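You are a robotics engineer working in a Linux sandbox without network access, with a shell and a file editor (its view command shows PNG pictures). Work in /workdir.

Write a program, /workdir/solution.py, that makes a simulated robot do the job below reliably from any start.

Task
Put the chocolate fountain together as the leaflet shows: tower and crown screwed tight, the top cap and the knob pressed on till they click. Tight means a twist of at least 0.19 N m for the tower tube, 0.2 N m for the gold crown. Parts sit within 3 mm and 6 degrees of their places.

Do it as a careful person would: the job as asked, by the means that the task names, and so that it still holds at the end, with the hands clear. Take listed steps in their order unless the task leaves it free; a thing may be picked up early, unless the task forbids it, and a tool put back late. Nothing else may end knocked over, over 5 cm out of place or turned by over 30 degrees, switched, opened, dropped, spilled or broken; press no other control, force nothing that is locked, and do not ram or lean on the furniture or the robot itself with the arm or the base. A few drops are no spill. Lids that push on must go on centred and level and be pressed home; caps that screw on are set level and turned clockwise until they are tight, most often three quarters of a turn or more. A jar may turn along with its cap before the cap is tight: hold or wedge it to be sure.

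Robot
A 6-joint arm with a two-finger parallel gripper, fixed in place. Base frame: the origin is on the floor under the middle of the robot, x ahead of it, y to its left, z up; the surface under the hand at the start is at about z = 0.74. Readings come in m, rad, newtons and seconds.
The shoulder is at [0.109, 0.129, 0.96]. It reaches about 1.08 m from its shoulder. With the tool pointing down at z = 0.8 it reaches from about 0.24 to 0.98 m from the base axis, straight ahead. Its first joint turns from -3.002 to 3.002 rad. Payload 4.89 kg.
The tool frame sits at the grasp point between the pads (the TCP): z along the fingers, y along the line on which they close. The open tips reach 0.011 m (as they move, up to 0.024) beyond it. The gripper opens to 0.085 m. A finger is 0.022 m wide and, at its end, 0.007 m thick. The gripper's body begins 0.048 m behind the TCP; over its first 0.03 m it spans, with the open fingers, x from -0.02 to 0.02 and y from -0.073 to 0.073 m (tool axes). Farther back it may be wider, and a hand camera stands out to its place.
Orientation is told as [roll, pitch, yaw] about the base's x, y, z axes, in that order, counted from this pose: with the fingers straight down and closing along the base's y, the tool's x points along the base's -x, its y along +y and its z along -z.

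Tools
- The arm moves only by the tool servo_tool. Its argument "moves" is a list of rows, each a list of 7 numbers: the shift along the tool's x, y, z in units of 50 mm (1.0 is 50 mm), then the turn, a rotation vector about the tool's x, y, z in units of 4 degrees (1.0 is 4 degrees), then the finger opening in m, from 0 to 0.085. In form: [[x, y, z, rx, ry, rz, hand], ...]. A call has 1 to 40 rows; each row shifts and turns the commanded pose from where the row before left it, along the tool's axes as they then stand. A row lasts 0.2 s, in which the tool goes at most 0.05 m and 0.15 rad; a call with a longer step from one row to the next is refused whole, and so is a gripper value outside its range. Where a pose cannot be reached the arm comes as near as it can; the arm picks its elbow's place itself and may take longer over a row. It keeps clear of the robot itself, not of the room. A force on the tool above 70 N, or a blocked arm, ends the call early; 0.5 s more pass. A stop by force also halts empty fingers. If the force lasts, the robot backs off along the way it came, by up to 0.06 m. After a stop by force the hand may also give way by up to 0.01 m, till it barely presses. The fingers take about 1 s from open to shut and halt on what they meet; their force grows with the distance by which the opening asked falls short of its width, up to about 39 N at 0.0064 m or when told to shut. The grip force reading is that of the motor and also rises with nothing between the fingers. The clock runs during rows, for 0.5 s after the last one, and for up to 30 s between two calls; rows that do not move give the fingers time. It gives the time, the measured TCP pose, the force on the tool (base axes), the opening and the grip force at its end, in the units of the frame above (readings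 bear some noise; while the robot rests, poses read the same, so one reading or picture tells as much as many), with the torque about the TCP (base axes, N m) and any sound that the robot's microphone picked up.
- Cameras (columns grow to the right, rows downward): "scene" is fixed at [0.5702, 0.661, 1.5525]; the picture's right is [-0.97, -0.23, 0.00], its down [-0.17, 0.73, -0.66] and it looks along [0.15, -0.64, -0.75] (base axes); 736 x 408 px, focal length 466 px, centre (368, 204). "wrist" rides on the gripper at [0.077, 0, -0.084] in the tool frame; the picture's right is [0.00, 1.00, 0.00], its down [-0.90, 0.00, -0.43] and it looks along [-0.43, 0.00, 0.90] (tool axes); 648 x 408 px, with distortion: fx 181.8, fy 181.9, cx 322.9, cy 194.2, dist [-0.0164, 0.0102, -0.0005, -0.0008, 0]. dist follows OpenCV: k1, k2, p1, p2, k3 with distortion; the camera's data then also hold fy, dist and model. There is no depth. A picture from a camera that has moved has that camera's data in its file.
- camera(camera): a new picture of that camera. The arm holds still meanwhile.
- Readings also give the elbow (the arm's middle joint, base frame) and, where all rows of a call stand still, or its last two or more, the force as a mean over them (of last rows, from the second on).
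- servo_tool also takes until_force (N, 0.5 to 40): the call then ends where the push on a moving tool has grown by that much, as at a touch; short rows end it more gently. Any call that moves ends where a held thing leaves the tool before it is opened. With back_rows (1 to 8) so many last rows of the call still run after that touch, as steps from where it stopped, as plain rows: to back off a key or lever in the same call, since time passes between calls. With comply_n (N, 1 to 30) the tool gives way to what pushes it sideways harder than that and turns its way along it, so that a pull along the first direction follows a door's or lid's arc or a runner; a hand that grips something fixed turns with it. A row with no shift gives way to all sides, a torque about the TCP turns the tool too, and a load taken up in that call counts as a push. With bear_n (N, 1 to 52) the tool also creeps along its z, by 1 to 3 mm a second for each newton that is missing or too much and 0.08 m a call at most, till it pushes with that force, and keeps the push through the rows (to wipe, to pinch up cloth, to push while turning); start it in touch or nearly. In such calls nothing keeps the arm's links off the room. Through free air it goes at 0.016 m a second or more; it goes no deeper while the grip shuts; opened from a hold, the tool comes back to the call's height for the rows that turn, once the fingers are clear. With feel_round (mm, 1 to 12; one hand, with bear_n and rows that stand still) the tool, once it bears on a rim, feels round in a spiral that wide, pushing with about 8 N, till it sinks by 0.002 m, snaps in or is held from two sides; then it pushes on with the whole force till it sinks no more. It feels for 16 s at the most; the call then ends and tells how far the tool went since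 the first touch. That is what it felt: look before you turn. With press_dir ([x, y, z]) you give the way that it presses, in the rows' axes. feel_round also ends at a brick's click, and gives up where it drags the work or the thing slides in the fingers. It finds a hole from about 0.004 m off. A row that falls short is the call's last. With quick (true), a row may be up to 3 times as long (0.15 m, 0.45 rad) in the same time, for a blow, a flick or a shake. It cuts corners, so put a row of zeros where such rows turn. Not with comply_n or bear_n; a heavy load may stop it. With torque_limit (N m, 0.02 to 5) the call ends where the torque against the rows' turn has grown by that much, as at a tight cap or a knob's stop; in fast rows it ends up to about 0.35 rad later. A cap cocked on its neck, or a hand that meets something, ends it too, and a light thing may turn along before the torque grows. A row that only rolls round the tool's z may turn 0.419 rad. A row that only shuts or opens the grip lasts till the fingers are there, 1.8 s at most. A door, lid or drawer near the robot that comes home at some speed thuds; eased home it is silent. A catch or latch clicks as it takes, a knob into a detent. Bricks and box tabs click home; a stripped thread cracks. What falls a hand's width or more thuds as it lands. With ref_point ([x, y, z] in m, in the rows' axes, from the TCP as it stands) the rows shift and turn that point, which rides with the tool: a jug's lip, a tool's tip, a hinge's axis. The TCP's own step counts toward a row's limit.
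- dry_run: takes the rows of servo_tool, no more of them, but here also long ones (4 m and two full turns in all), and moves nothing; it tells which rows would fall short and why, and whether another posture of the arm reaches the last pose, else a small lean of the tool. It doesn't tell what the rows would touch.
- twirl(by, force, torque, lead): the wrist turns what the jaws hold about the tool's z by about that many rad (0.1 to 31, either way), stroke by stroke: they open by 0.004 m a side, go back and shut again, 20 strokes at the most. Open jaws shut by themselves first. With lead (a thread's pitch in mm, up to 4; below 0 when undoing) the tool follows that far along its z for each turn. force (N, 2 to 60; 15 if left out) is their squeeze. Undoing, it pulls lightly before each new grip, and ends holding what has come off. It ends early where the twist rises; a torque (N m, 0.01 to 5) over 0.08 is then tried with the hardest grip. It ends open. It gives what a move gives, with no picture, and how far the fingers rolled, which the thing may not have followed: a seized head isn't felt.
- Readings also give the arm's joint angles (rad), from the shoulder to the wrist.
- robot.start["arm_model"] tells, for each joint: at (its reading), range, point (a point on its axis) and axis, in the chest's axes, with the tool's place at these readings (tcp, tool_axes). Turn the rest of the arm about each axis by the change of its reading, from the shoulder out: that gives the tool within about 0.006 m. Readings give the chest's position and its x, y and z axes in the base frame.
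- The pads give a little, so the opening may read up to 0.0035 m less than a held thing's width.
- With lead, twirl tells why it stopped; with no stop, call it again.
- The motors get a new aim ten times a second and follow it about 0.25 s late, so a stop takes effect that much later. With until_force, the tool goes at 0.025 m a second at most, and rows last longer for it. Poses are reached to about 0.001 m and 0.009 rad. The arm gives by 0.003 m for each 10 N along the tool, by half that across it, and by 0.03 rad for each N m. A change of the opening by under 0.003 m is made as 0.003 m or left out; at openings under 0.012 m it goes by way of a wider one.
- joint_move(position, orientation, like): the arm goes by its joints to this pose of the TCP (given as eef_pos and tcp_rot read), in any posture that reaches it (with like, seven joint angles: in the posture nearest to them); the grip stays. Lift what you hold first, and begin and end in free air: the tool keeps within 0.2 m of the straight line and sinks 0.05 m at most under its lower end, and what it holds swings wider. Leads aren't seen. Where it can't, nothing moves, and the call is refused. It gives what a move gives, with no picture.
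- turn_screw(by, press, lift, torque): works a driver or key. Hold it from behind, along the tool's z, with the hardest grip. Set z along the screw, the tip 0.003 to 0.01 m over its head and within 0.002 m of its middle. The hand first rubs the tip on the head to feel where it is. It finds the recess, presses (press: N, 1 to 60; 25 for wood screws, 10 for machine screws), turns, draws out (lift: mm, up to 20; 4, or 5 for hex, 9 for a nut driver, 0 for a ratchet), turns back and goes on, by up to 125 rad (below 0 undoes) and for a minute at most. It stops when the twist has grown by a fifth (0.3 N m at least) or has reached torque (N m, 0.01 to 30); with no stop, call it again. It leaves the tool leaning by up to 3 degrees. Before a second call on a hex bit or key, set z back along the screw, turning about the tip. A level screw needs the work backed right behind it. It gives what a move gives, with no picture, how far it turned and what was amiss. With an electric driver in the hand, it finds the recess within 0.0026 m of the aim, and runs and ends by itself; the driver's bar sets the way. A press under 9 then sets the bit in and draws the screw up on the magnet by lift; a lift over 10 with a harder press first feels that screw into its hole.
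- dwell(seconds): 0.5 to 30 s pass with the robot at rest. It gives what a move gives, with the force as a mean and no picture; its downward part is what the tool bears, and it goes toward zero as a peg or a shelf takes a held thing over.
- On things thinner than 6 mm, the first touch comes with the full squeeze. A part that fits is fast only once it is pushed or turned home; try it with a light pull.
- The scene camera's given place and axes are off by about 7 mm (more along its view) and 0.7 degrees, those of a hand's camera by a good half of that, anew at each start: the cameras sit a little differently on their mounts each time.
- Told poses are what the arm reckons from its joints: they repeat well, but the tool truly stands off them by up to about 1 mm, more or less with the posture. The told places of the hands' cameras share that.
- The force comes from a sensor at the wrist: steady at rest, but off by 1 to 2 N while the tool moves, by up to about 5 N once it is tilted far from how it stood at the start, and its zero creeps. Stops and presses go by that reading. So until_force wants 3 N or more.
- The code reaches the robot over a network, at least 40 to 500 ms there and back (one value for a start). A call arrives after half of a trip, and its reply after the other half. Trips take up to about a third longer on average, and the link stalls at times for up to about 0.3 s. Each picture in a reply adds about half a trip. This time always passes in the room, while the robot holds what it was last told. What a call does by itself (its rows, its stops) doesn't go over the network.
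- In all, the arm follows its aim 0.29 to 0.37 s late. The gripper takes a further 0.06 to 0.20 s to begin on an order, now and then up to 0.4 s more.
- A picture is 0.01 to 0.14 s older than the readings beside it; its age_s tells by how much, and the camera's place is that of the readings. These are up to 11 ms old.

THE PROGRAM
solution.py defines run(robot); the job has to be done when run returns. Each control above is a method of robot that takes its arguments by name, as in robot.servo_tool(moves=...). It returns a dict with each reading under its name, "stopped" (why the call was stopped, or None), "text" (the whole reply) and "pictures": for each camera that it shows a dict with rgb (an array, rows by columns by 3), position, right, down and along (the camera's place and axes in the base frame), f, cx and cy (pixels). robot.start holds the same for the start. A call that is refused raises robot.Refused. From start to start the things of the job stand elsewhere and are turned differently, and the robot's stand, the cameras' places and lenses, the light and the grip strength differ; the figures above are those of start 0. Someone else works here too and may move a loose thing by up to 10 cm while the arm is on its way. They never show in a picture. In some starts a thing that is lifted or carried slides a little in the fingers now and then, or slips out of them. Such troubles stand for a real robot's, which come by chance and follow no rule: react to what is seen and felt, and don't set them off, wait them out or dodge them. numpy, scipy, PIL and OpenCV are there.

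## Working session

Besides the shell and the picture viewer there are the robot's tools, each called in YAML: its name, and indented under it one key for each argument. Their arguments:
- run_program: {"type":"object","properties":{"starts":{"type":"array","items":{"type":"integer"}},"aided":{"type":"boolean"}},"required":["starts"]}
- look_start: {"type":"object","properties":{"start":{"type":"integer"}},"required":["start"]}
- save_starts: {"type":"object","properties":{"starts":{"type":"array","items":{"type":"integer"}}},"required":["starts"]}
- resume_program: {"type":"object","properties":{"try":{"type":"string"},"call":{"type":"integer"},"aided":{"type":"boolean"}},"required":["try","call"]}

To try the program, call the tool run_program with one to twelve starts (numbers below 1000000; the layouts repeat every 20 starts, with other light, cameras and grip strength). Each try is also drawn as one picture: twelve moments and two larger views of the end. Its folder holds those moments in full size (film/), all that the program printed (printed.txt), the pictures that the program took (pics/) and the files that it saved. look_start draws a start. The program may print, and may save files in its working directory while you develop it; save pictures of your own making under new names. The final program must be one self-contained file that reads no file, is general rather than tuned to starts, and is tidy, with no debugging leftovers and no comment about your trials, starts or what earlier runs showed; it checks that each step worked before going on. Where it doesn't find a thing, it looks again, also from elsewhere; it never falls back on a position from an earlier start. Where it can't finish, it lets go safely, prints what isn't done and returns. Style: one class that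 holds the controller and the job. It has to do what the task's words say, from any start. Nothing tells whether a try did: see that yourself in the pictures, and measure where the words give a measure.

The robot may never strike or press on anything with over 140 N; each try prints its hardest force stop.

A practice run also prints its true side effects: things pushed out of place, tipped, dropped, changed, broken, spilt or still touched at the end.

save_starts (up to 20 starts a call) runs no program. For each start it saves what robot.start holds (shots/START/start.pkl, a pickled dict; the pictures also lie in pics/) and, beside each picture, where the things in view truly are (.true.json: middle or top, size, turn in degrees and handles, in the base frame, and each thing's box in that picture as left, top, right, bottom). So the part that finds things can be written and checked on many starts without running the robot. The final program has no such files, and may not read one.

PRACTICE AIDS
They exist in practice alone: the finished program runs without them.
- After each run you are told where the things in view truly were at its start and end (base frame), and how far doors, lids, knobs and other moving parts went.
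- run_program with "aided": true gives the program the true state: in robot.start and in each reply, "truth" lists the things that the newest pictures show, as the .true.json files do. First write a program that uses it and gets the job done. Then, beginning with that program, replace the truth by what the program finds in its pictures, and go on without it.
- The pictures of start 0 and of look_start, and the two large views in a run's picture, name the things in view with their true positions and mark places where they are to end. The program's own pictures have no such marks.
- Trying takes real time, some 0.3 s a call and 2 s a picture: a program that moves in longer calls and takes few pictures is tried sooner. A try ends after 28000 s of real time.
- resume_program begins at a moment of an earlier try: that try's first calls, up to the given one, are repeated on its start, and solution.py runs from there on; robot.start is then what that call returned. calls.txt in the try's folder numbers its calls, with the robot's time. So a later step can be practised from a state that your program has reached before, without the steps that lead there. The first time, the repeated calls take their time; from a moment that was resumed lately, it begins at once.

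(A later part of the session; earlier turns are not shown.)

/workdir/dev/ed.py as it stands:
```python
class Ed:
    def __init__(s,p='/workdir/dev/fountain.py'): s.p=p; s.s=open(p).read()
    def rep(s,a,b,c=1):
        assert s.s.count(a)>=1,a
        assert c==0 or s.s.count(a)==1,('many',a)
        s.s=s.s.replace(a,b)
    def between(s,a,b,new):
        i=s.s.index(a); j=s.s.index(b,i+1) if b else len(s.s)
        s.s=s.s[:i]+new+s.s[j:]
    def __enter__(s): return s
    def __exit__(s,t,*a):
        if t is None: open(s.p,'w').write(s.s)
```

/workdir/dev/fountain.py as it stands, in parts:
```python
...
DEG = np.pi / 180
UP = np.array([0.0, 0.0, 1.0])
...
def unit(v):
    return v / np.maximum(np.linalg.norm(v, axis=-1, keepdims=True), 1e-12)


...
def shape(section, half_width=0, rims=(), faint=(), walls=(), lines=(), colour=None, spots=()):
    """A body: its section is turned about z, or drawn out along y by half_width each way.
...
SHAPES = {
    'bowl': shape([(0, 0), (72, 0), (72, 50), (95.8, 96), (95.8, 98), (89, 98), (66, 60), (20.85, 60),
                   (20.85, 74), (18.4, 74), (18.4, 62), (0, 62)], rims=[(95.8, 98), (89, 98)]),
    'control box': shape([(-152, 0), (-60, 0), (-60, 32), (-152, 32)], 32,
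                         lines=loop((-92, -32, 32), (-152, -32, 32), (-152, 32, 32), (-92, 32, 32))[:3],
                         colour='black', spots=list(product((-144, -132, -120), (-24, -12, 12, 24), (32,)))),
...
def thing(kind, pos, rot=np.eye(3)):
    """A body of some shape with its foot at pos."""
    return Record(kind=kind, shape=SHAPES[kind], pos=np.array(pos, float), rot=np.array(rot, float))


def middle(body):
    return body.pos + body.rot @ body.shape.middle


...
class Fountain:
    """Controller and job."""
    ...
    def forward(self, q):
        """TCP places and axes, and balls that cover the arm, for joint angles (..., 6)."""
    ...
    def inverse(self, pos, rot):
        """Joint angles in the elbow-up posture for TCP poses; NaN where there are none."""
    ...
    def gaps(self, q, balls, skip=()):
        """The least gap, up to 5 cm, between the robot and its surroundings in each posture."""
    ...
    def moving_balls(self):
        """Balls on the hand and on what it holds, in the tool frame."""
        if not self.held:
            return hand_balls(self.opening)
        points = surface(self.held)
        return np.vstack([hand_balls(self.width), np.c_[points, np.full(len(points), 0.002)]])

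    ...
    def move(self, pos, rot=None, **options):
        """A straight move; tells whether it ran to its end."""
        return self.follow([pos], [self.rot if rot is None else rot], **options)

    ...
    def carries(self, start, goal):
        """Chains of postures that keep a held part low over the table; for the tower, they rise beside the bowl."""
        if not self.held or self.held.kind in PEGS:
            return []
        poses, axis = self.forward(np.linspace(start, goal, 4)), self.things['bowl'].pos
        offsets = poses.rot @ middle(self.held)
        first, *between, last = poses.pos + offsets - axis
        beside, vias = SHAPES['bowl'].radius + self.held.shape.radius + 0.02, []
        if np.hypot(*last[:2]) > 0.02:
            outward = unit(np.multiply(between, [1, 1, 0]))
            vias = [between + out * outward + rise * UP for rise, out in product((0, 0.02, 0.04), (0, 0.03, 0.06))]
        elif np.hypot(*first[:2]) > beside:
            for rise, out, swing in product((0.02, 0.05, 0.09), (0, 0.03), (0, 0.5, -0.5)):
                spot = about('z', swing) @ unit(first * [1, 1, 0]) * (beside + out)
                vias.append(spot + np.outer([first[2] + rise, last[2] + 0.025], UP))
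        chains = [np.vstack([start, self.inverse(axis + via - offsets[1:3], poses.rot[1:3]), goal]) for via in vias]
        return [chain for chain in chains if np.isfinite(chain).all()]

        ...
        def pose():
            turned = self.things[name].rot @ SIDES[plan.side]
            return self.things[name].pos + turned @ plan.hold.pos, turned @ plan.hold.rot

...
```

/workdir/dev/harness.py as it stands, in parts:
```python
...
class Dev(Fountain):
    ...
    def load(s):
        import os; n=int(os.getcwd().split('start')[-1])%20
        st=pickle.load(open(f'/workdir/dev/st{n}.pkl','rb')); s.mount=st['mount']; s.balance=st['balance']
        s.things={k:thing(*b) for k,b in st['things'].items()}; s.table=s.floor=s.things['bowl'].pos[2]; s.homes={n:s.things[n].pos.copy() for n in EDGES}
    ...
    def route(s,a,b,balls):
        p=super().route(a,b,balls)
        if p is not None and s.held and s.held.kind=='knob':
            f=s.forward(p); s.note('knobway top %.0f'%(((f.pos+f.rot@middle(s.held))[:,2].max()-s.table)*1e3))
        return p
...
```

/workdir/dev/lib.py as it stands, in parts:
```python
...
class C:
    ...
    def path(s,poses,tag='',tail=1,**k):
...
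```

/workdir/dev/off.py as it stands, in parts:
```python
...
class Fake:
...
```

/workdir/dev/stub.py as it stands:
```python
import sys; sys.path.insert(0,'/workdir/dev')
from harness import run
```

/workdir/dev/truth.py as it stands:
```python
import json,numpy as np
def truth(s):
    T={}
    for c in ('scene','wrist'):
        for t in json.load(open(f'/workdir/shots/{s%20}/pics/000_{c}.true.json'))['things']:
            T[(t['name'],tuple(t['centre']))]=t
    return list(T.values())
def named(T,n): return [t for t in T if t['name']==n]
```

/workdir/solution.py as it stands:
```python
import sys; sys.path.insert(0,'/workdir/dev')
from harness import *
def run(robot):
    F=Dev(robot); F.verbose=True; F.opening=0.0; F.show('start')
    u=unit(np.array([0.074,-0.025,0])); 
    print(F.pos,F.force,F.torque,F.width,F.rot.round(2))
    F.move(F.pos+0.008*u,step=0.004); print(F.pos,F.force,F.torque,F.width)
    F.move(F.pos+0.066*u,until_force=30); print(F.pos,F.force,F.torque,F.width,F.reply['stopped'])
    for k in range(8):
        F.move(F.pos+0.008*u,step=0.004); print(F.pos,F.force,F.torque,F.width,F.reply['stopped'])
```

```bash
cd /workdir; cp dev/stub.py solution.py; PYTHONPATH=dev python3 - <<'E'
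from ed import Ed
with Ed() as e:
    e.rep("""                    self.move(self.pos + 0.008 * unit(shift), step=0.004)
                    self.move(pose[0] + shift, until_force=30)
""","""                    for place in np.linspace(pose[0], pose[0] + shift, 2 + int(np.linalg.norm(shift) / 0.04))[1:]:
                        if not self.move(place, step=0.005) or np.linalg.norm(self.force) > 35:
                            break
""")
E
cat dev/off.py | head -40
cat > dev/kway.py <<'E'
import sys,glob,pickle; sys.path.insert(0,'/workdir/dev')
from off import *
import time
kind=sys.argv[1]
for d in sorted(sum((glob.glob('/workdir/runs/'+p+'*') for p in sys.argv[2:]),[])):
    Ds=[pickle.load(open(f,'rb')) for f in sorted(glob.glob(d+'/v*.pkl'))]
    ks=[k for k,D in enumerate(Ds) if D['tag']=='carry '+kind and Ds[k-1]['tag']=='pick '+kind]
    if not ks: continue
    A,B=Ds[ks[-1]-1],Ds[ks[-1]]
    F=Fountain(Fake(0)); F.things={k:thing(*b) for k,b in B['things'].items()}; F.table=F.floor=B['table']; F.done=B['done']; F.held=thing(*B['held']); F.width=B['width']
    start=F.inverse(A['pos']+0.05*A['rot'][:,2]+0.05*UP,A['rot']); goal=B['joints']; F.joints=start
    t=time.time(); p=F.route(start,goal,F.moving_balls()); t=time.time()-t
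    if p is None: print(d[-8:],'NONE'); continue
    f=F.forward(p); c=((f.pos+f.rot@middle(F.held))-F.things['bowl'].pos)@F.things['control box'].rot*1e3
    s=np.linalg.norm(np.diff(c,axis=0),axis=1)
    print(d[-8:],'from',c[0].round(),'top %.0f len %.0f high(>110) %.0f'%(c[:,2].max(),s.sum(),s[c[1:,2]>110].sum()),'dq',((goal-start)/DEG).round(),'ends',(F.gaps(np.array([start,goal]),F.moving_balls())*1e3).round(),'%.1fs'%t)
E
python3 dev/kway.py knob 050 051
```

```text
import sys,pickle,time; sys.path.insert(0,'/workdir/dev')
from fountain import *
import fountain
from truth import *
class Fake:
    def __init__(s,st): s.start=pickle.load(open(f'/workdir/shots/{st%20}/start.pkl','rb'))
def true_axis(s):
    b=named(truth(s),'fountain base')[0]; y=np.radians(b['yaw']+90)
    return np.array([b['centre'][0]+0.03*np.cos(y),b['centre'][1]+0.03*np.sin(y),0.74]),y
def draw(F,seen,bodies,k=2,box=None,col=(0,0,255),mask=False):
    im=np.clip(seen.rgb[:,:,::-1],0,255).astype('u1').copy()
    if mask: im[seen.free==0]=im[seen.free==0]//2+np.array([60,0,0],'u1')
    x0,y0,x1,y1=box or (0,0,im.shape[1],im.shape[0])
    im=cv2.warpAffine(im,np.array([[k,0,-k*x0],[0,k,-k*y0]],float),(int((x1-x0)*k),int((y1-y0)*k)),flags=cv2.INTER_CUBIC)
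    for b in bodies:
        P,T=F.outline(b,seen); px,vis=F.project(seen,P)
        for q in px[vis]: cv2.circle(im,(int((q.real-x0)*k*16),int((q.imag-y0)*k*16)),14,col,-1,cv2.LINE_AA,4)
    return im
def crop(F,seen,b,size=None,out=240,others=(),show=True):
    c=b.pos+b.rot@b.shape.middle; px=F.project(seen,c[None])[0][0]
    if size is None: size=2.6*b.shape.reach*seen.lens[0,0]/max(((c-F.eye(seen)[0])@F.eye(seen)[1])[2],0.03)
    return cv2.resize(draw(F,seen,[b,*others] if show else [],out/size,(px.real-size/2,px.imag-size/2,px.real+size/2,px.imag+size/2)),(out,out))
def sheet(ims,cols,out='/tmp/v/a.png'):
    ims=list(ims)
    while len(ims)%cols: ims.append(ims[0]*0)
    cv2.imwrite(out,np.vstack([np.hstack(ims[i:i+cols]) for i in range(0,len(ims),cols)]))
def label(im,t): cv2.putText(im,str(t),(3,13),0,0.45,(0,0,0),3); cv2.putText(im,str(t),(3,13),0,0.45,(0,255,0),1); return im
import glob,os
KIND={'auger':'auger','tower tube':'tube','pierced guard ring':'guard','large fountain tier':'large tier','middle fountain tier':'middle tier','small fountain tier':'small tier','black spacer':'spacer','gold crown':'crown','white top cap':'cap','red knob':'knob'}
def rundir(s,pre='01[456]'): return sorted(glob.glob(f'/workdir/runs/{pre}_start{s}'))[-1]
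def loadview(F,f,keep_mount=True):
    D=pickle.load(open(f,'rb')); F.pos,F.rot,F.width=D['pos'],D['rot'],D['width']
    if not keep_mount: F.mount=D['mount']
    v=F.view(dict(D['pic'],rgb=cv2.imread(f[:-3]+'png')[:,:,::-1]),D['on_hand']); v.tag=D['tag']; v.truth=D['truth']; v.D=D; v.n=int(f[-7:-4]); return v
def loadrun(F,d,tags=None):
    out=[]
    for f in sorted(glob.glob(d+'/v*.pkl')):
        if tags is None or pickle.load(open(f,'rb'))['tag'].split()[0] in tags: out.append(loadview(F,f))
    return out
def yawof(b): return np.degrees(np.arctan2(b.rot[1,0],b.rot[0,0]))
start212 from [ 101. -363.   58.] top 202 len 753 high(>110) 616 dq [ 16. -42.  79.  39.  -5. -19.] ends [41. 13.] 0.7s
start214 from [ -98. -280.   67.] top 182 len 398 high(>110) 270 dq [ 16. -18.  34.  15.   0.  -4.] ends [48. 13.] 0.2s
start215 from [  34. -237.   67.] top 200 len 517 high(>110) 429 dq [  7. -30.  57.  26.  -0.  -1.] ends [47. 16.] 0.4s
start216 from [ -24. -291.   66.] top 212 len 535 high(>110) 443 dq [ 11. -29.  52.  21.  -1. -19.] ends [47. 12.] 0.4s
start217 from [  77. -350.   59.] top 199 len 731 high(>110) 598 dq [ 12. -42.  78.  39.  -7. -32.] ends [40. 14.] 0.8s
start218 from [-109. -311.   67.] top 150 len 384 high(>110) 220 dq [ 21. -18.  29.  11.   0.  -3.] ends [48. 14.] 0.2s
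start219 from [-114. -302.   68.] top 117 len 381 high(>110) 85 dq [ 18. -15.  28.   9.  -2. -22.] ends [48. 12.] 0.1s
start220 from [ -87. -356.   59.] top 152 len 474 high(>110) 257 dq [ 24. -18.  31.  15.  -2. -13.] ends [43. 12.] 0.2s
start221 from [ -97. -349.   59.] top 123 len 477 high(>110) 381 dq [ 14. -31.  56.  27.  -7. -42.] ends [40. 14.] 0.3s
start222 from [ -59. -341.   59.] top 158 len 485 high(>110) 325 dq [ 13. -35.  64.  29.  -1. -13.] ends [43. 13.] 0.3s
start223 from [  26. -345.   59.] top 208 len 613 high(>110) 483 dq [ 15. -36.  66.  31.  -2. -18.] ends [42. 12.] 0.5s
start224 from [-103. -246.   67.] top 71 len 249 high(>110) 0 dq [ 11. -18.  32.  12.  -0.  -6.] ends [48. 14.] 0.0s
start225 from [ -90. -226.   73.] top 73 len 287 high(>110) 0 dq [-10.  -7.  36. -16. -68. 200.] ends [48. 15.] 0.1s
start226 from [-115. -312.   67.] top 109 len 383 high(>110) 0 dq [ 21. -14.  25.  10.  -1. -10.] ends [48. 14.] 0.2s
start227 from [ -95. -306.   66.] top 169 len 403 high(>110) 260 dq [ 18. -20.  36.  15.   1.   3.] ends [47. 12.] 0.2s
start228 from [  46. -238.   67.] top 216 len 523 high(>110) 418 dq [ 11. -25.  43.  16.  -1. -19.] ends [48. 12.] 0.5s
start229 from [ -88. -338.   64.] top 135 len 469 high(>110) 376 dq [ 28. -25.  51.  50.  12. -26.] ends [42. 13.] 0.4s
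start230 from [ -76. -342.   64.] top 136 len 505 high(>110) 297 dq [ 23. -27.  52.  39.  10.  -3.] ends [46. 17.] 0.4s
start231 from [ -73. -331.   60.] top 245 len 504 high(>110) 370 dq [-25.  20. -42. -27.  -9.  85.] ends [43. 12.] 0.3s
start232 from [ 100. -364.   59.] top 201 len 752 high(>110) 616 dq [ 16. -42.  79.  39.  -5. -20.] ends [42. 15.] 0.7s
start233 from [-118. -321.   66.] top 117 len 403 high(>110) 100 dq [ 18. -20.  38.  17.   0.  -2.] ends [47. 12.] 0.2s
start234 from [ -94. -279.   67.] top 183 len 398 high(>110) 275 dq [ 16. -19.  35.  16.   1.   5.] ends [48. 13.] 0.2s
start235 from [  32. -237.   67.] top 161 len 457 high(>110) 367 dq [  7. -30.  58.  27.  -0.  -2.] ends [46. 16.] 0.3s
```

```bash
cd /workdir; PYTHONPATH=dev python3 - <<'E'
from ed import Ed
with Ed() as e:
    e.rep("""            outward = unit(np.multiply(between, [1, 1, 0]))
            vias = [between + out * outward + rise * UP for rise, out in product((0, 0.02, 0.04), (0, 0.03, 0.06))]
""","""            begin, end = complex(*first[:2]), complex(*last[:2])
            arc = begin * (end / begin) ** np.array([0.45, 0.85])
            for rise, out in product((0, 0.02, 0.04), (0, 0.03, 0.06, 0.1)):
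                spots = arc * np.maximum((beside + out) / np.abs(arc), 1)
                vias.append(np.c_[spots.real, spots.imag, np.full(2, max(first[2], last[2]) + rise)])
""")
    e.rep("first, *between, last = poses.pos + offsets - axis","first, *_, last = poses.pos + offsets - axis")
    e.rep('''"""Chains of postures that keep a held part low over the table; for the tower, they rise beside the bowl."""''',
          '''"""Chains of postures that keep a held part low and go round the bowl, or up beside it to the tower."""''')
E
python3 dev/kway.py knob 050 051
```

```text
start212 from [ 101. -363.   58.] top 72 len 481 high(>110) 0 dq [ 16. -42.  79.  39.  -5. -19.] ends [41. 13.] 0.0s
start214 from [ -98. -280.   67.] top 70 len 297 high(>110) 0 dq [ 16. -18.  34.  15.   0.  -4.] ends [48. 13.] 0.0s
start215 from [  34. -237.   67.] top 70 len 319 high(>110) 0 dq [  7. -30.  57.  26.  -0.  -1.] ends [47. 16.] 0.0s
start216 from [ -24. -291.   66.] top 70 len 341 high(>110) 0 dq [ 11. -29.  52.  21.  -1. -19.] ends [47. 12.] 0.0s
start217 from [  77. -350.   59.] top 72 len 453 high(>110) 0 dq [ 12. -42.  78.  39.  -7. -32.] ends [40. 14.] 0.0s
start218 from [-109. -311.   67.] top 71 len 329 high(>110) 0 dq [ 21. -18.  29.  11.   0.  -3.] ends [48. 14.] 0.0s
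start219 from [-114. -302.   68.] top 69 len 324 high(>110) 0 dq [ 18. -15.  28.   9.  -2. -22.] ends [48. 12.] 0.0s
start220 from [ -87. -356.   59.] top 69 len 381 high(>110) 0 dq [ 24. -18.  31.  15.  -2. -13.] ends [43. 12.] 0.0s
start221 from [ -97. -349.   59.] top 71 len 371 high(>110) 0 dq [ 14. -31.  56.  27.  -7. -42.] ends [40. 14.] 0.0s
start222 from [ -59. -341.   59.] top 70 len 372 high(>110) 0 dq [ 13. -35.  64.  29.  -1. -13.] ends [43. 13.] 0.0s
start223 from [  26. -345.   59.] top 71 len 414 high(>110) 0 dq [ 15. -36.  66.  31.  -2. -18.] ends [42. 12.] 0.0s
start224 from [-103. -246.   67.] top 70 len 259 high(>110) 0 dq [ 11. -18.  32.  12.  -0.  -6.] ends [48. 14.] 0.0s
start225 from [ -90. -226.   73.] top 73 len 241 high(>110) 0 dq [-10.  -7.  36. -16. -68. 200.] ends [48. 15.] 0.0s
start226 from [-115. -312.   67.] top 69 len 328 high(>110) 0 dq [ 21. -14.  25.  10.  -1. -10.] ends [48. 14.] 0.0s
start227 from [ -95. -306.   66.] top 70 len 326 high(>110) 0 dq [ 18. -20.  36.  15.   1.   3.] ends [47. 12.] 0.0s
start228 from [  46. -238.   67.] top 71 len 342 high(>110) 0 dq [ 11. -25.  43.  16.  -1. -19.] ends [48. 12.] 0.0s
start229 from [ -88. -338.   64.] top 71 len 362 high(>110) 0 dq [ 28. -25.  51.  50.  12. -26.] ends [42. 13.] 0.0s
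start230 from [ -76. -342.   64.] top 72 len 369 high(>110) 0 dq [ 23. -27.  52.  39.  10.  -3.] ends [46. 17.] 0.0s
start231 from [ -73. -331.   60.] top 108 len 385 high(>110) 0 dq [-25.  20. -42. -27.  -9.  85.] ends [43. 12.] 0.0s
start232 from [ 100. -364.   59.] top 72 len 481 high(>110) 0 dq [ 16. -42.  79.  39.  -5. -20.] ends [42. 15.] 0.0s
start233 from [-118. -321.   66.] top 70 len 338 high(>110) 0 dq [ 18. -20.  38.  17.   0.  -2.] ends [47. 12.] 0.0s
start234 from [ -94. -279.   67.] top 70 len 297 high(>110) 0 dq [ 16. -19.  35.  16.   1.   5.] ends [48. 13.] 0.0s
start235 from [  32. -237.   67.] top 70 len 316 high(>110) 0 dq [  7. -30.  58.  27.  -0.  -2.] ends [46. 16.] 0.0s
```

```bash
cd /workdir; PYTHONPATH=dev python3 - <<'E'
from ed import Ed
with Ed() as e:
    e.rep("""        beside, vias = SHAPES['bowl'].radius + self.held.shape.radius + 0.02, []
        if np.hypot(*last[:2]) > 0.02:
            begin, end = complex(*first[:2]), complex(*last[:2])
""","""        begin, end = complex(*first[:2]), complex(*last[:2])
        beside, vias = SHAPES['bowl'].radius + self.held.shape.radius + 0.02, []
        if min(abs(begin), abs(end)) > 0.02:
""")
    e.rep("elif np.hypot(*first[:2]) > beside:","elif abs(begin) > beside:")
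E
for k in crown cap guard "upper spacer" "large tier"; do echo $k; python3 dev/kway.py "$k" 051 | cut -c1-70; done
```

```text
crown
start224 from [-129. -313.   68.] top 292 len 548 high(>110) 331 dq [ 
start225 from [ -20. -165.   71.] top 291 len 379 high(>110) 332 dq [ 
start226 from [ -14. -148.   72.] top 292 len 366 high(>110) 329 dq [ 
start227 from [ -23. -164.   71.] top 291 len 377 high(>110) 330 dq [ 
start228 from [ -54. -183.   70.] top 292 len 399 high(>110) 331 dq [ 
start229 from [ -33. -170.   71.] top 291 len 433 high(>110) 331 dq [ 
start230 from [  13. -170.   70.] top 292 len 383 high(>110) 332 dq [ 
start231 from [  34. -161.   71.] top 292 len 378 high(>110) 331 dq [-
start232 from [ 147. -153.   67.] top 292 len 464 high(>110) 333 dq [ 
start233 from [ -34. -172.   71.] top 293 len 387 high(>110) 333 dq [ 
start234 from [ -51. -157.   71.] top 291 len 376 high(>110) 331 dq [ 
start235 from [ -44. -176.   69.] top 293 len 402 high(>110) 365 dq [ 
cap
start224 from [   8. -232.   71.] top 302 len 484 high(>110) 335 dq [ 
start225 from [-110. -340.   66.] top 301 len 580 high(>110) 332 dq [ 
start226 from [ -80. -238.   72.] top 302 len 498 high(>110) 333 dq [ 
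start227 from [ -56. -227.   71.] top 301 len 483 high(>110) 333 dq [ 
start228 from [ -63. -236.   71.] top 301 len 493 high(>110) 333 dq [ 
start229 from [ -82. -261.   71.] top 302 len 521 high(>110) 337 dq [ 
start230 from [ -74. -244.   72.] top 301 len 500 high(>110) 331 dq [ 
start231 from [   7. -240.   70.] top 302 len 457 high(>110) 333 dq [-
start232 from [ -37. -242.   70.] top 303 len 463 high(>110) 335 dq [ 
start233 from [ -85. -255.   71.] top 301 len 486 high(>110) 364 dq [ 
start234 from [ -42. -225.   71.] top 302 len 446 high(>110) 334 dq [ 
start235 from [-131. -350.   64.] top 300 len 598 high(>110) 334 dq [ 
guard
start224 from [-24. 167.  71.] top 293 len 397 high(>110) 359 dq [ -9.
start225 from [ -8. 171.  72.] top 292 len 431 high(>110) 329 dq [-12.
start226 from [-23. 161.  71.] top 292 len 427 high(>110) 331 dq [-11.
start227 from [-17. 177.  72.] top 293 len 435 high(>110) 331 dq [-13.
start228 from [ -7. 200.  71.] top 292 len 410 high(>110) 358 dq [-17.
start229 from [-51. 226.  71.] top 293 len 441 high(>110) 363 dq [-17.
start230 from [ 31. 152.  71.] top 294 len 402 high(>110) 359 dq [-13.
start231 from [-118. -420.   63.] top 292 len 652 high(>110) 328 dq [-
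start232 from [  1. 173.  70.] top 293 len 398 high(>110) 360 dq [-13.
start233 from [-69. 195.  71.] top 291 len 416 high(>110) 359 dq [-10.
start234 from [-30. 181.  72.] top 292 len 397 high(>110) 359 dq [-11.
start235 from [-23. 160.  72.] top 294 len 397 high(>110) 362 dq [ -9.
upper spacer
start224 from [-120. -163.   67.] top 289 len 412 high(>110) 325 dq [ 
start225 from [-120. -137.   66.] top 290 len 395 high(>110) 327 dq [ 
start226 from [120. 137.  66.] top 289 len 436 high(>110) 320 dq [ -9.
start227 from [-126. -132.   65.] top 289 len 397 high(>110) 328 dq [ 
start228 from [-78. 200.  68.] top 290 len 422 high(>110) 321 dq [-17.
start229 from [-139.  242.   68.] top 291 len 490 high(>110) 355 dq [-
start230 from [ -55. -167.   69.] top 289 len 386 high(>110) 326 dq [ 
start231 from [ -84. -300.   68.] top 291 len 522 high(>110) 322 dq [-
start232 from [-71. 205.  69.] top 291 len 424 high(>110) 327 dq [-17.
start233 from [-126. -147.   68.] top 291 len 445 high(>110) 325 dq [ 
start234 from [-151.  221.   66.] top 291 len 478 high(>110) 352 dq [-
start235 from [-188.  215.   60.] top 291 len 503 high(>110) 352 dq [-
large tier
start224 from [ 76. 351.  74.] top 296 len 567 high(>110) 373 dq [-29.
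start225 from [ 58. 352.  75.] top 296 len 562 high(>110) 371 dq [-27.
start226 from [ 63. 292.  75.] top 297 len 505 high(>110) 378 dq [-23.
start227 from [ 41. 325.  76.] top 296 len 535 high(>110) 373 dq [-25.
start228 from [ 72. 335.  75.] top 294 len 548 high(>110) 372 dq [-27.
start229 from [ 50. 366.  73.] top 298 len 581 high(>110) 379 dq [-31.
start230 from [105. 366.  72.] top 297 len 591 high(>110) 377 dq [-34.
start231 from [159. 347.  72.] top 296 len 592 high(>110) 402 dq [ 25.
start232 from [ 74. 386.  72.] top 298 len 606 high(>110) 377 dq [-32.
start233 from [ 26. 349.  73.] top 299 len 560 high(>110) 377 dq [-26.
start234 from [ 47. 316.  76.] top 295 len 525 high(>110) 378 dq [-23.
start235 from [ 30. 278.  74.] top 297 len 488 high(>110) 373 dq [-20.
```

run_program:
  starts: [236,237,238,239,240,241,242,243,244,245,251,271]
  aided: true

```text
start 236: the program ran to its end; ended at 625 s after 342 calls; force stops 0; side effects: none; picture: runs/053_start236/film.png
truly, at the start (base frame, m): fountain base middle [0.742, -0.24, 0.789], turned -90.0 degrees; auger middle [0.85, -0.089, 0.837], turned -90.0 degrees; pierced guard ring middle [0.715, -0.07, 0.761], turned 20.0 degrees; large fountain tier middle [0.838, 0.026, 0.765], turned -90.0 degrees; black spacer middle [0.921, -0.105, 0.756], turned 150.0 degrees; middle fountain tier middle [0.845, -0.579, 0.765], turned 108.0 degrees; black spacer middle [0.667, -0.446, 0.756], turned 59.0 degrees; small fountain tier middle [0.665, 0.029, 0.764], turned 66.0 degrees; tower tube middle [0.699, -0.386, 0.764], turned 109.0 degrees; gold crown middle [0.778, -0.414, 0.761], turned -90.0 degrees; white top cap middle [0.727, -0.502, 0.761], turned -82.0 degrees; red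 knob middle [0.749, -0.53, 0.757], turned 158.0 degrees
truly, at the end (base frame, m): fountain base middle [0.742, -0.24, 0.789], turned -90.0 degrees; large fountain tier middle [0.772, -0.239, 0.863], turned -112.0 degrees; middle fountain tier middle [0.773, -0.24, 0.905], turned 137.0 degrees; small fountain tier middle [0.772, -0.24, 0.947], turned 51.0 degrees; gold crown middle [0.772, -0.24, 0.977], turned 92.0 degrees; white top cap middle [0.772, -0.24, 0.997], turned -67.0 degrees; red knob middle [0.644, -0.24, 0.78], turned 174.0 degrees; blue peg board middle [0.79, -0.476, 0.752], turned -90.0 degrees
done 11 t 624.5

start 237: the program ran to its end; ended at 721 s after 346 calls; force stops 0; side effects: none; picture: runs/053_start237/film.png
truly, at the start (base frame, m): fountain base middle [0.433, -0.57, 0.789], turned -136.0 degrees; auger middle [0.6, -0.512, 0.837], turned -140.0 degrees; pierced guard ring middle [0.554, -0.457, 0.761], turned -140.0 degrees; large fountain tier middle [0.681, -0.429, 0.765], turned -140.0 degrees; black spacer middle [0.522, -0.395, 0.759], turned -140.0 degrees; middle fountain tier middle [0.208, -0.823, 0.764], turned 134.0 degrees; black spacer middle [0.206, -0.694, 0.759], turned 19.0 degrees; small fountain tier middle [0.614, -0.248, 0.762], turned 50.0 degrees; tower tube middle [0.422, -0.758, 0.764], turned -82.0 degrees; gold crown middle [0.328, -0.701, 0.761], turned -135.0 degrees; white top cap middle [0.354, -0.8, 0.761], turned -47.0 degrees; red knob middle [0.26, -0.894, 0.749], turned 129.0 degrees
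truly, at the end (base frame, m): fountain base middle [0.434, -0.57, 0.789], turned -136.0 degrees; large fountain tier middle [0.455, -0.591, 0.863], turned -165.0 degrees; middle fountain tier middle [0.454, -0.59, 0.905], turned 152.0 degrees; small fountain tier middle [0.454, -0.59, 0.947], turned 17.0 degrees; gold crown middle [0.454, -0.591, 0.977], turned -71.0 degrees; white top cap middle [0.454, -0.591, 0.997], turned -34.0 degrees; red knob middle [0.365, -0.5, 0.78], turned 174.0 degrees; blue tier board middle [0.619, -0.418, 0.751], turned -140.0 degrees
The crown slipped out of the fingers.
done 11 t 720.4

start 238: the program ran to its end; ended at 642 s after 362 calls; force stops 0; side effects: none; picture: runs/053_start238/film.png
truly, at the start (base frame, m): fountain base middle [0.401, -0.535, 0.789], turned -134.0 degrees; auger middle [0.595, -0.476, 0.837], turned -137.0 degrees; pierced guard ring middle [0.546, -0.423, 0.761], turned -137.0 degrees; large fountain tier middle [0.671, -0.388, 0.765], turned -137.0 degrees; black spacer middle [0.511, -0.323, 0.759], turned -121.0 degrees; middle fountain tier middle [0.247, -0.831, 0.764], turned 46.0 degrees; black spacer middle [0.245, -0.618, 0.759], turned -135.0 degrees; small fountain tier middle [0.6, -0.282, 0.765], turned 137.0 degrees; tower tube middle [0.426, -0.749, 0.76], turned -15.0 degrees; gold crown middle [0.293, -0.666, 0.761], turned -135.0 degrees; white top cap middle [0.166, -0.755, 0.761], turned 136.0 degrees; red knob middle [0.127, -0.703, 0.757], turned 154.0 degrees; blue tier board middle [0.609, -0.381, 0.751], turned -137.0 degrees; blue peg board middle [0.258, -0.718, 0.752], turned -135.0 degrees
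truly, at the end (base frame, m): fountain base middle [0.401, -0.535, 0.789], turned -134.0 degrees; auger middle [0.422, -0.556, 0.891], turned -134.0 degrees; large fountain tier middle [0.422, -0.556, 0.863], turned -164.0 degrees; middle fountain tier middle [0.422, -0.556, 0.905], turned 61.0 degrees; small fountain tier middle [0.422, -0.556, 0.947], turned 107.0 degrees; gold crown middle [0.422, -0.556, 0.977], turned 53.0 degrees; white top cap middle [0.422, -0.556, 0.997], turned 170.0 degrees; red knob middle [0.33, -0.466, 0.78], turned -152.0 degrees; blue peg board middle [0.258, -0.718, 0.752], turned -135.0 degrees
The large tier slipped out of the fingers.
done 11 t 641.6

start 239: the program ran to its end; ended at 645 s after 344 calls; force stops 0; side effects: none; picture: runs/053_start239/film.png
truly, at the start (base frame, m): fountain base middle [0.52, -0.646, 0.789], turned -133.0 degrees; auger middle [0.692, -0.59, 0.837], turned -134.0 degrees; pierced guard ring middle [0.64, -0.54, 0.761], turned -134.0 degrees; large fountain tier middle [0.805, -0.473, 0.765], turned 122.0 degrees; black spacer middle [0.555, -0.454, 0.756], turned 154.0 degrees; middle fountain tier middle [0.354, -0.909, 0.765], turned 22.0 degrees; black spacer middle [0.36, -0.697, 0.759], turned 59.0 degrees; small fountain tier middle [0.661, -0.346, 0.763], turned 80.0 degrees; tower tube middle [0.504, -0.833, 0.764], turned -32.0 degrees; gold crown middle [0.399, -0.773, 0.761], turned -135.0 degrees; white top cap middle [0.306, -0.799, 0.761], turned -45.0 degrees; red knob middle [0.252, -0.81, 0.757], turned -48.0 degrees
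truly, at the end (base frame, m): fountain base middle [0.52, -0.646, 0.789], turned -133.0 degrees; large fountain tier middle [0.542, -0.667, 0.863], turned 98.0 degrees; middle fountain tier middle [0.542, -0.665, 0.905], turned 36.0 degrees; small fountain tier middle [0.542, -0.666, 0.947], turned 57.0 degrees; gold crown middle [0.542, -0.666, 0.977], turned 45.0 degrees; white top cap middle [0.542, -0.666, 0.997], turned -29.0 degrees; red knob middle [0.449, -0.578, 0.78], turned -31.0 degrees; blue peg board middle [0.364, -0.826, 0.752], turned -135.0 degrees
done 11 t 645.1

start 240: the program ran to its end; ended at 743 s after 341 calls; force stops 0; side effects: none; picture: runs/053_start240/film.png
truly, at the start (base frame, m): fountain base middle [0.774, -0.048, 0.789], turned -90.0 degrees; auger middle [0.85, 0.145, 0.837], turned -86.0 degrees; pierced guard ring middle [0.778, 0.14, 0.761], turned -86.0 degrees; large fountain tier middle [0.852, 0.307, 0.764], turned -27.0 degrees; black spacer middle [0.704, 0.125, 0.759], turned -111.0 degrees; middle fountain tier middle [0.853, -0.378, 0.764], turned 61.0 degrees; black spacer middle [0.689, -0.178, 0.757], turned 92.0 degrees; small fountain tier middle [0.711, 0.251, 0.765], turned -86.0 degrees; tower tube middle [0.902, -0.195, 0.765], turned 56.0 degrees; gold crown middle [0.778, -0.214, 0.761], turned -90.0 degrees; white top cap middle [0.743, -0.334, 0.761], turned -4.0 degrees; red knob middle [0.716, -0.403, 0.749], turned -166.0 degrees; blue tier board middle [0.785, 0.216, 0.751], turned -86.0 degrees
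truly, at the end (base frame, m): fountain base middle [0.774, -0.048, 0.789], turned -90.0 degrees; large fountain tier middle [0.804, -0.048, 0.863], turned -59.0 degrees; middle fountain tier middle [0.803, -0.048, 0.905], turned 80.0 degrees; small fountain tier middle [0.803, -0.048, 0.947], turned -111.0 degrees; gold crown middle [0.803, -0.048, 0.977], turned 95.0 degrees; white top cap middle [0.803, -0.048, 0.997], turned 18.0 degrees; red knob middle [0.675, -0.048, 0.78], turned -106.0 degrees; blue tier board middle [0.785, 0.216, 0.751], turned -86.0 degrees; fountain leaflet middle [1.086, -0.033, 0.873], turned -92.0 degrees
done 11 t 742.0

start 241: the program ran to its end; ended at 611 s after 347 calls; force stops 0; side effects: none; picture: runs/053_start241/film.png
truly, at the start (base frame, m): fountain base middle [0.37, -0.643, 0.789], turned -131.0 degrees; auger middle [0.55, -0.589, 0.837], turned -139.0 degrees; pierced guard ring middle [0.506, -0.547, 0.761], turned -68.0 degrees; large fountain tier middle [0.726, -0.502, 0.762], turned -55.0 degrees; black spacer middle [0.578, -0.437, 0.759], turned -70.0 degrees; middle fountain tier middle [0.228, -0.887, 0.765], turned -135.0 degrees; black spacer middle [0.212, -0.688, 0.758], turned 49.0 degrees; small fountain tier middle [0.551, -0.334, 0.762], turned -167.0 degrees; tower tube middle [0.308, -0.823, 0.834], turned -135.0 degrees; gold crown middle [0.258, -0.772, 0.761], turned -135.0 degrees; white top cap middle [0.167, -0.819, 0.761], turned 149.0 degrees; red knob middle [0.09, -0.863, 0.749], turned 136.0 degrees
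truly, at the end (base frame, m): fountain base middle [0.37, -0.643, 0.789], turned -131.0 degrees; large fountain tier middle [0.392, -0.663, 0.863], turned -82.0 degrees; middle fountain tier middle [0.393, -0.662, 0.905], turned -124.0 degrees; small fountain tier middle [0.392, -0.663, 0.947], turned 167.0 degrees; gold crown middle [0.392, -0.663, 0.977], turned 49.0 degrees; white top cap middle [0.392, -0.663, 0.997], turned 168.0 degrees; red knob middle [0.295, -0.579, 0.78], turned 156.0 degrees; blue peg board middle [0.222, -0.824, 0.752], turned -135.0 degrees
done 11 t 610.6

start 242: the program ran to its end; ended at 801 s after 390 calls; force stops 0; side effects: none; picture: runs/053_start242/film.png
truly, at the start (base frame, m): fountain base middle [0.75, -0.256, 0.789], turned -87.0 degrees; auger middle [0.86, -0.055, 0.837], turned -77.0 degrees; pierced guard ring middle [0.79, -0.072, 0.761], turned -77.0 degrees; large fountain tier middle [0.839, 0.102, 0.764], turned 29.0 degrees; black spacer middle [0.686, -0.063, 0.759], turned -160.0 degrees; middle fountain tier middle [0.843, -0.507, 0.765], turned -91.0 degrees; black spacer middle [0.682, -0.406, 0.758], turned 177.0 degrees; small fountain tier middle [0.685, 0.064, 0.765], turned 151.0 degrees; tower tube middle [0.899, -0.378, 0.765], turned 89.0 degrees; gold crown middle [0.785, -0.404, 0.761], turned -91.0 degrees; white top cap middle [0.736, -0.47, 0.761], turned -91.0 degrees; red knob middle [0.744, -0.598, 0.749], turned -179.0 degrees; blue tier board middle [0.785, 0.004, 0.751], turned -77.0 degrees
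truly, at the end (base frame, m): fountain base middle [0.75, -0.256, 0.789], turned -87.0 degrees; pierced guard ring middle [0.78, -0.254, 0.815], turned -92.0 degrees; large fountain tier middle [0.78, -0.254, 0.863], turned 2.0 degrees; middle fountain tier middle [0.78, -0.254, 0.905], turned -81.0 degrees; small fountain tier middle [0.78, -0.254, 0.947], turned 132.0 degrees; gold crown middle [0.78, -0.254, 0.977], turned 92.0 degrees; white top cap middle [0.78, -0.254, 0.997], turned -80.0 degrees; red knob middle [0.652, -0.262, 0.78], turned -156.0 degrees; blue peg board middle [0.796, -0.466, 0.752], turned -91.0 degrees; blue tier board middle [0.785, 0.004, 0.751], turned -77.0 degrees
The small tier slipped out of the fingers.
The small tier slipped out of the fingers.
done 11 t 800.0

start 243: the program ran to its end; ended at 695 s after 336 calls; force stops 0; side effects: none; picture: runs/053_start243/film.png
truly, at the start (base frame, m): fountain base middle [0.722, -0.205, 0.789], turned -95.0 degrees; auger middle [0.792, -0.032, 0.837], turned -83.0 degrees; pierced guard ring middle [0.721, -0.04, 0.761], turned -83.0 degrees; large fountain tier middle [0.788, 0.098, 0.765], turned 109.0 degrees; black spacer middle [0.859, -0.05, 0.756], turned 14.0 degrees; middle fountain tier middle [0.788, -0.466, 0.765], turned -90.0 degrees; black spacer middle [0.859, -0.366, 0.757], turned 170.0 degrees; small fountain tier middle [0.631, 0.067, 0.765], turned 152.0 degrees; tower tube middle [0.8, -0.364, 0.834], turned -90.0 degrees; gold crown middle [0.728, -0.364, 0.761], turned -90.0 degrees; white top cap middle [0.657, -0.439, 0.761], turned -78.0 degrees; red knob middle [0.75, -0.554, 0.749], turned -56.0 degrees; blue tier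 board middle [0.724, 0.036, 0.751], turned -83.0 degrees
truly, at the end (base frame, m): fountain base middle [0.722, -0.205, 0.789], turned -95.0 degrees; large fountain tier middle [0.752, -0.208, 0.863], turned 91.0 degrees; middle fountain tier middle [0.751, -0.208, 0.905], turned -72.0 degrees; small fountain tier middle [0.751, -0.208, 0.947], turned 131.0 degrees; gold crown middle [0.751, -0.207, 0.977], turned 94.0 degrees; white top cap middle [0.751, -0.207, 0.997], turned -60.0 degrees; red knob middle [0.624, -0.197, 0.78], turned -23.0 degrees; blue tier board middle [0.724, 0.036, 0.751], turned -83.0 degrees; fountain leaflet middle [1.004, -0.251, 0.873], turned -87.0 degrees
done 11 t 694.3

start 244: the program ran to its end; ended at 657 s after 343 calls; force stops 0; side effects: none; picture: runs/053_start244/film.png
truly, at the start (base frame, m): fountain base middle [0.331, -0.678, 0.789], turned -133.0 degrees; auger middle [0.529, -0.614, 0.837], turned -132.0 degrees; pierced guard ring middle [0.452, -0.562, 0.761], turned -48.0 degrees; large fountain tier middle [0.653, -0.501, 0.763], turned -104.0 degrees; black spacer middle [0.409, -0.497, 0.759], turned -13.0 degrees; middle fountain tier middle [0.146, -0.983, 0.763], turned -77.0 degrees; black spacer middle [0.154, -0.731, 0.758], turned -109.0 degrees; small fountain tier middle [0.49, -0.393, 0.765], turned 164.0 degrees; tower tube middle [0.318, -0.911, 0.763], turned -69.0 degrees; gold crown middle [0.042, -0.832, 0.758], turned -136.0 degrees; white top cap middle [0.197, -0.869, 0.761], turned 123.0 degrees; red knob middle [0.108, -0.808, 0.757], turned -124.0 degrees; blue tier board middle [0.535, -0.518, 0.751], turned -132.0 degrees
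truly, at the end (base frame, m): fountain base middle [0.331, -0.678, 0.789], turned -133.0 degrees; large fountain tier middle [0.354, -0.699, 0.863], turned -135.0 degrees; middle fountain tier middle [0.354, -0.699, 0.905], turned -56.0 degrees; small fountain tier middle [0.353, -0.698, 0.947], turned 141.0 degrees; gold crown middle [0.353, -0.698, 0.977], turned 60.0 degrees; white top cap middle [0.353, -0.698, 0.997], turned 132.0 degrees; red knob middle [0.26, -0.611, 0.78], turned -99.0 degrees; blue peg board middle [0.187, -0.86, 0.752], turned -135.0 degrees
done 11 t 656.5

start 245: the program ran to its end; ended at 660 s after 335 calls; force stops 0; side effects: none; picture: runs/053_start245/film.png
truly, at the start (base frame, m): fountain base middle [0.474, -0.615, 0.789], turned -135.0 degrees; auger middle [0.661, -0.563, 0.837], turned -137.0 degrees; pierced guard ring middle [0.612, -0.511, 0.761], turned -137.0 degrees; large fountain tier middle [0.787, -0.432, 0.765], turned -50.0 degrees; black spacer middle [0.51, -0.44, 0.756], turned -84.0 degrees; middle fountain tier middle [0.338, -0.9, 0.764], turned 129.0 degrees; black spacer middle [0.313, -0.646, 0.756], turned 18.0 degrees; small fountain tier middle [0.639, -0.349, 0.765], turned 104.0 degrees; tower tube middle [0.414, -0.788, 0.834], turned -135.0 degrees; gold crown middle [0.363, -0.737, 0.761], turned -135.0 degrees; white top cap middle [0.176, -0.796, 0.757], turned 152.0 degrees; red knob middle [0.257, -0.796, 0.757], turned -168.0 degrees; blue peg board middle [0.328, -0.789, 0.752], turned -135.0 degrees
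truly, at the end (base frame, m): fountain base middle [0.474, -0.615, 0.789], turned -135.0 degrees; large fountain tier middle [0.496, -0.637, 0.863], turned -83.0 degrees; middle fountain tier middle [0.495, -0.637, 0.905], turned 141.0 degrees; small fountain tier middle [0.494, -0.637, 0.947], turned 79.0 degrees; gold crown middle [0.495, -0.636, 0.977], turned 50.0 degrees; white top cap middle [0.495, -0.636, 0.997], turned -176.0 degrees; red knob middle [0.404, -0.546, 0.78], turned -85.0 degrees; blue tier board middle [0.675, -0.468, 0.751], turned -137.0 degrees
done 11 t 659.3

start 251: the program ran to its end; ended at 1235 s after 563 calls; force stops 0; side effects: none; picture: runs/053_start251/film.png
truly, at the start (base frame, m): fountain base middle [0.875, -0.253, 0.789], turned 92.0 degrees; auger middle [0.75, -0.427, 0.837], turned 89.0 degrees; pierced guard ring middle [0.873, -0.428, 0.761], turned 71.0 degrees; large fountain tier middle [0.698, -0.606, 0.762], turned -123.0 degrees; black spacer middle [0.692, -0.399, 0.756], turned 172.0 degrees; middle fountain tier middle [0.74, 0.005, 0.765], turned 91.0 degrees; black spacer middle [0.919, 0.049, 0.759], turned 78.0 degrees; small fountain tier middle [0.938, -0.533, 0.764], turned 3.0 degrees; tower tube middle [0.639, -0.113, 0.76], turned 2.0 degrees; gold crown middle [0.806, -0.095, 0.761], turned 84.0 degrees; white top cap middle [0.831, -0.014, 0.761], turned 62.0 degrees; red knob middle [0.83, 0.103, 0.749], turned -35.0 degrees; fountain leaflet middle [0.531, -0.253, 0.873], turned 94.0 degrees
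truly, at the end (base frame, m): fountain base middle [0.87, -0.256, 0.789], turned 89.0 degrees; large fountain tier middle [0.841, -0.256, 0.863], turned -101.0 degrees; middle fountain tier middle [0.841, -0.256, 0.905], turned 68.0 degrees; small fountain tier middle [0.841, -0.256, 0.947], turned 16.0 degrees; gold crown middle [0.84, -0.256, 0.977], turned -105.0 degrees; white top cap middle [0.84, -0.256, 0.997], turned 79.0 degrees; red knob middle [0.968, -0.258, 0.78], turned -145.0 degrees; fountain leaflet middle [0.529, -0.247, 0.873], turned 95.0 degrees; blue tier board middle [0.809, -0.504, 0.751], turned 89.0 degrees; blue peg board middle [0.81, -0.024, 0.752], turned 90.0 degrees
The large tier slipped out of the fingers.
done 11 t 1234.1

start 271: the program ran to its end; ended at 918 s after 479 calls; force stops 0; side effects: none; picture: runs/053_start271/film.png
truly, at the start (base frame, m): fountain base middle [0.875, -0.253, 0.789], turned 92.0 degrees; auger middle [0.75, -0.427, 0.837], turned 89.0 degrees; pierced guard ring middle [0.873, -0.428, 0.761], turned 71.0 degrees; large fountain tier middle [0.698, -0.606, 0.762], turned -123.0 degrees; black spacer middle [0.692, -0.399, 0.756], turned 172.0 degrees; middle fountain tier middle [0.74, 0.005, 0.765], turned 91.0 degrees; black spacer middle [0.919, 0.049, 0.759], turned 78.0 degrees; small fountain tier middle [0.938, -0.533, 0.764], turned 3.0 degrees; tower tube middle [0.639, -0.113, 0.76], turned 2.0 degrees; gold crown middle [0.806, -0.095, 0.761], turned 84.0 degrees; white top cap middle [0.831, -0.014, 0.761], turned 62.0 degrees; red knob middle [0.83, 0.103, 0.749], turned -35.0 degrees; fountain leaflet middle [0.531, -0.253, 0.873], turned 94.0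 degrees; blue peg board middle [0.81, -0.024, 0.752], turned 90.0 degrees
truly, at the end (base frame, m): fountain base middle [0.88, -0.243, 0.789], turned 98.0 degrees; large fountain tier middle [0.85, -0.247, 0.863], turned -94.0 degrees; middle fountain tier middle [0.851, -0.247, 0.905], turned 35.0 degrees; small fountain tier middle [0.851, -0.248, 0.947], turned 17.0 degrees; gold crown middle [0.851, -0.247, 0.977], turned -62.0 degrees; white top cap middle [0.851, -0.247, 0.997], turned 68.0 degrees; red knob middle [0.977, -0.23, 0.78], turned -140.0 degrees; fountain leaflet middle [0.53, -0.246, 0.873], turned 91.0 degrees; blue tier board middle [0.809, -0.504, 0.751], turned 89.0 degrees; blue peg board middle [0.81, -0.024, 0.752], turned 90.0 degrees
The auger slipped out of the fingers.
done 11 t 917.9
```

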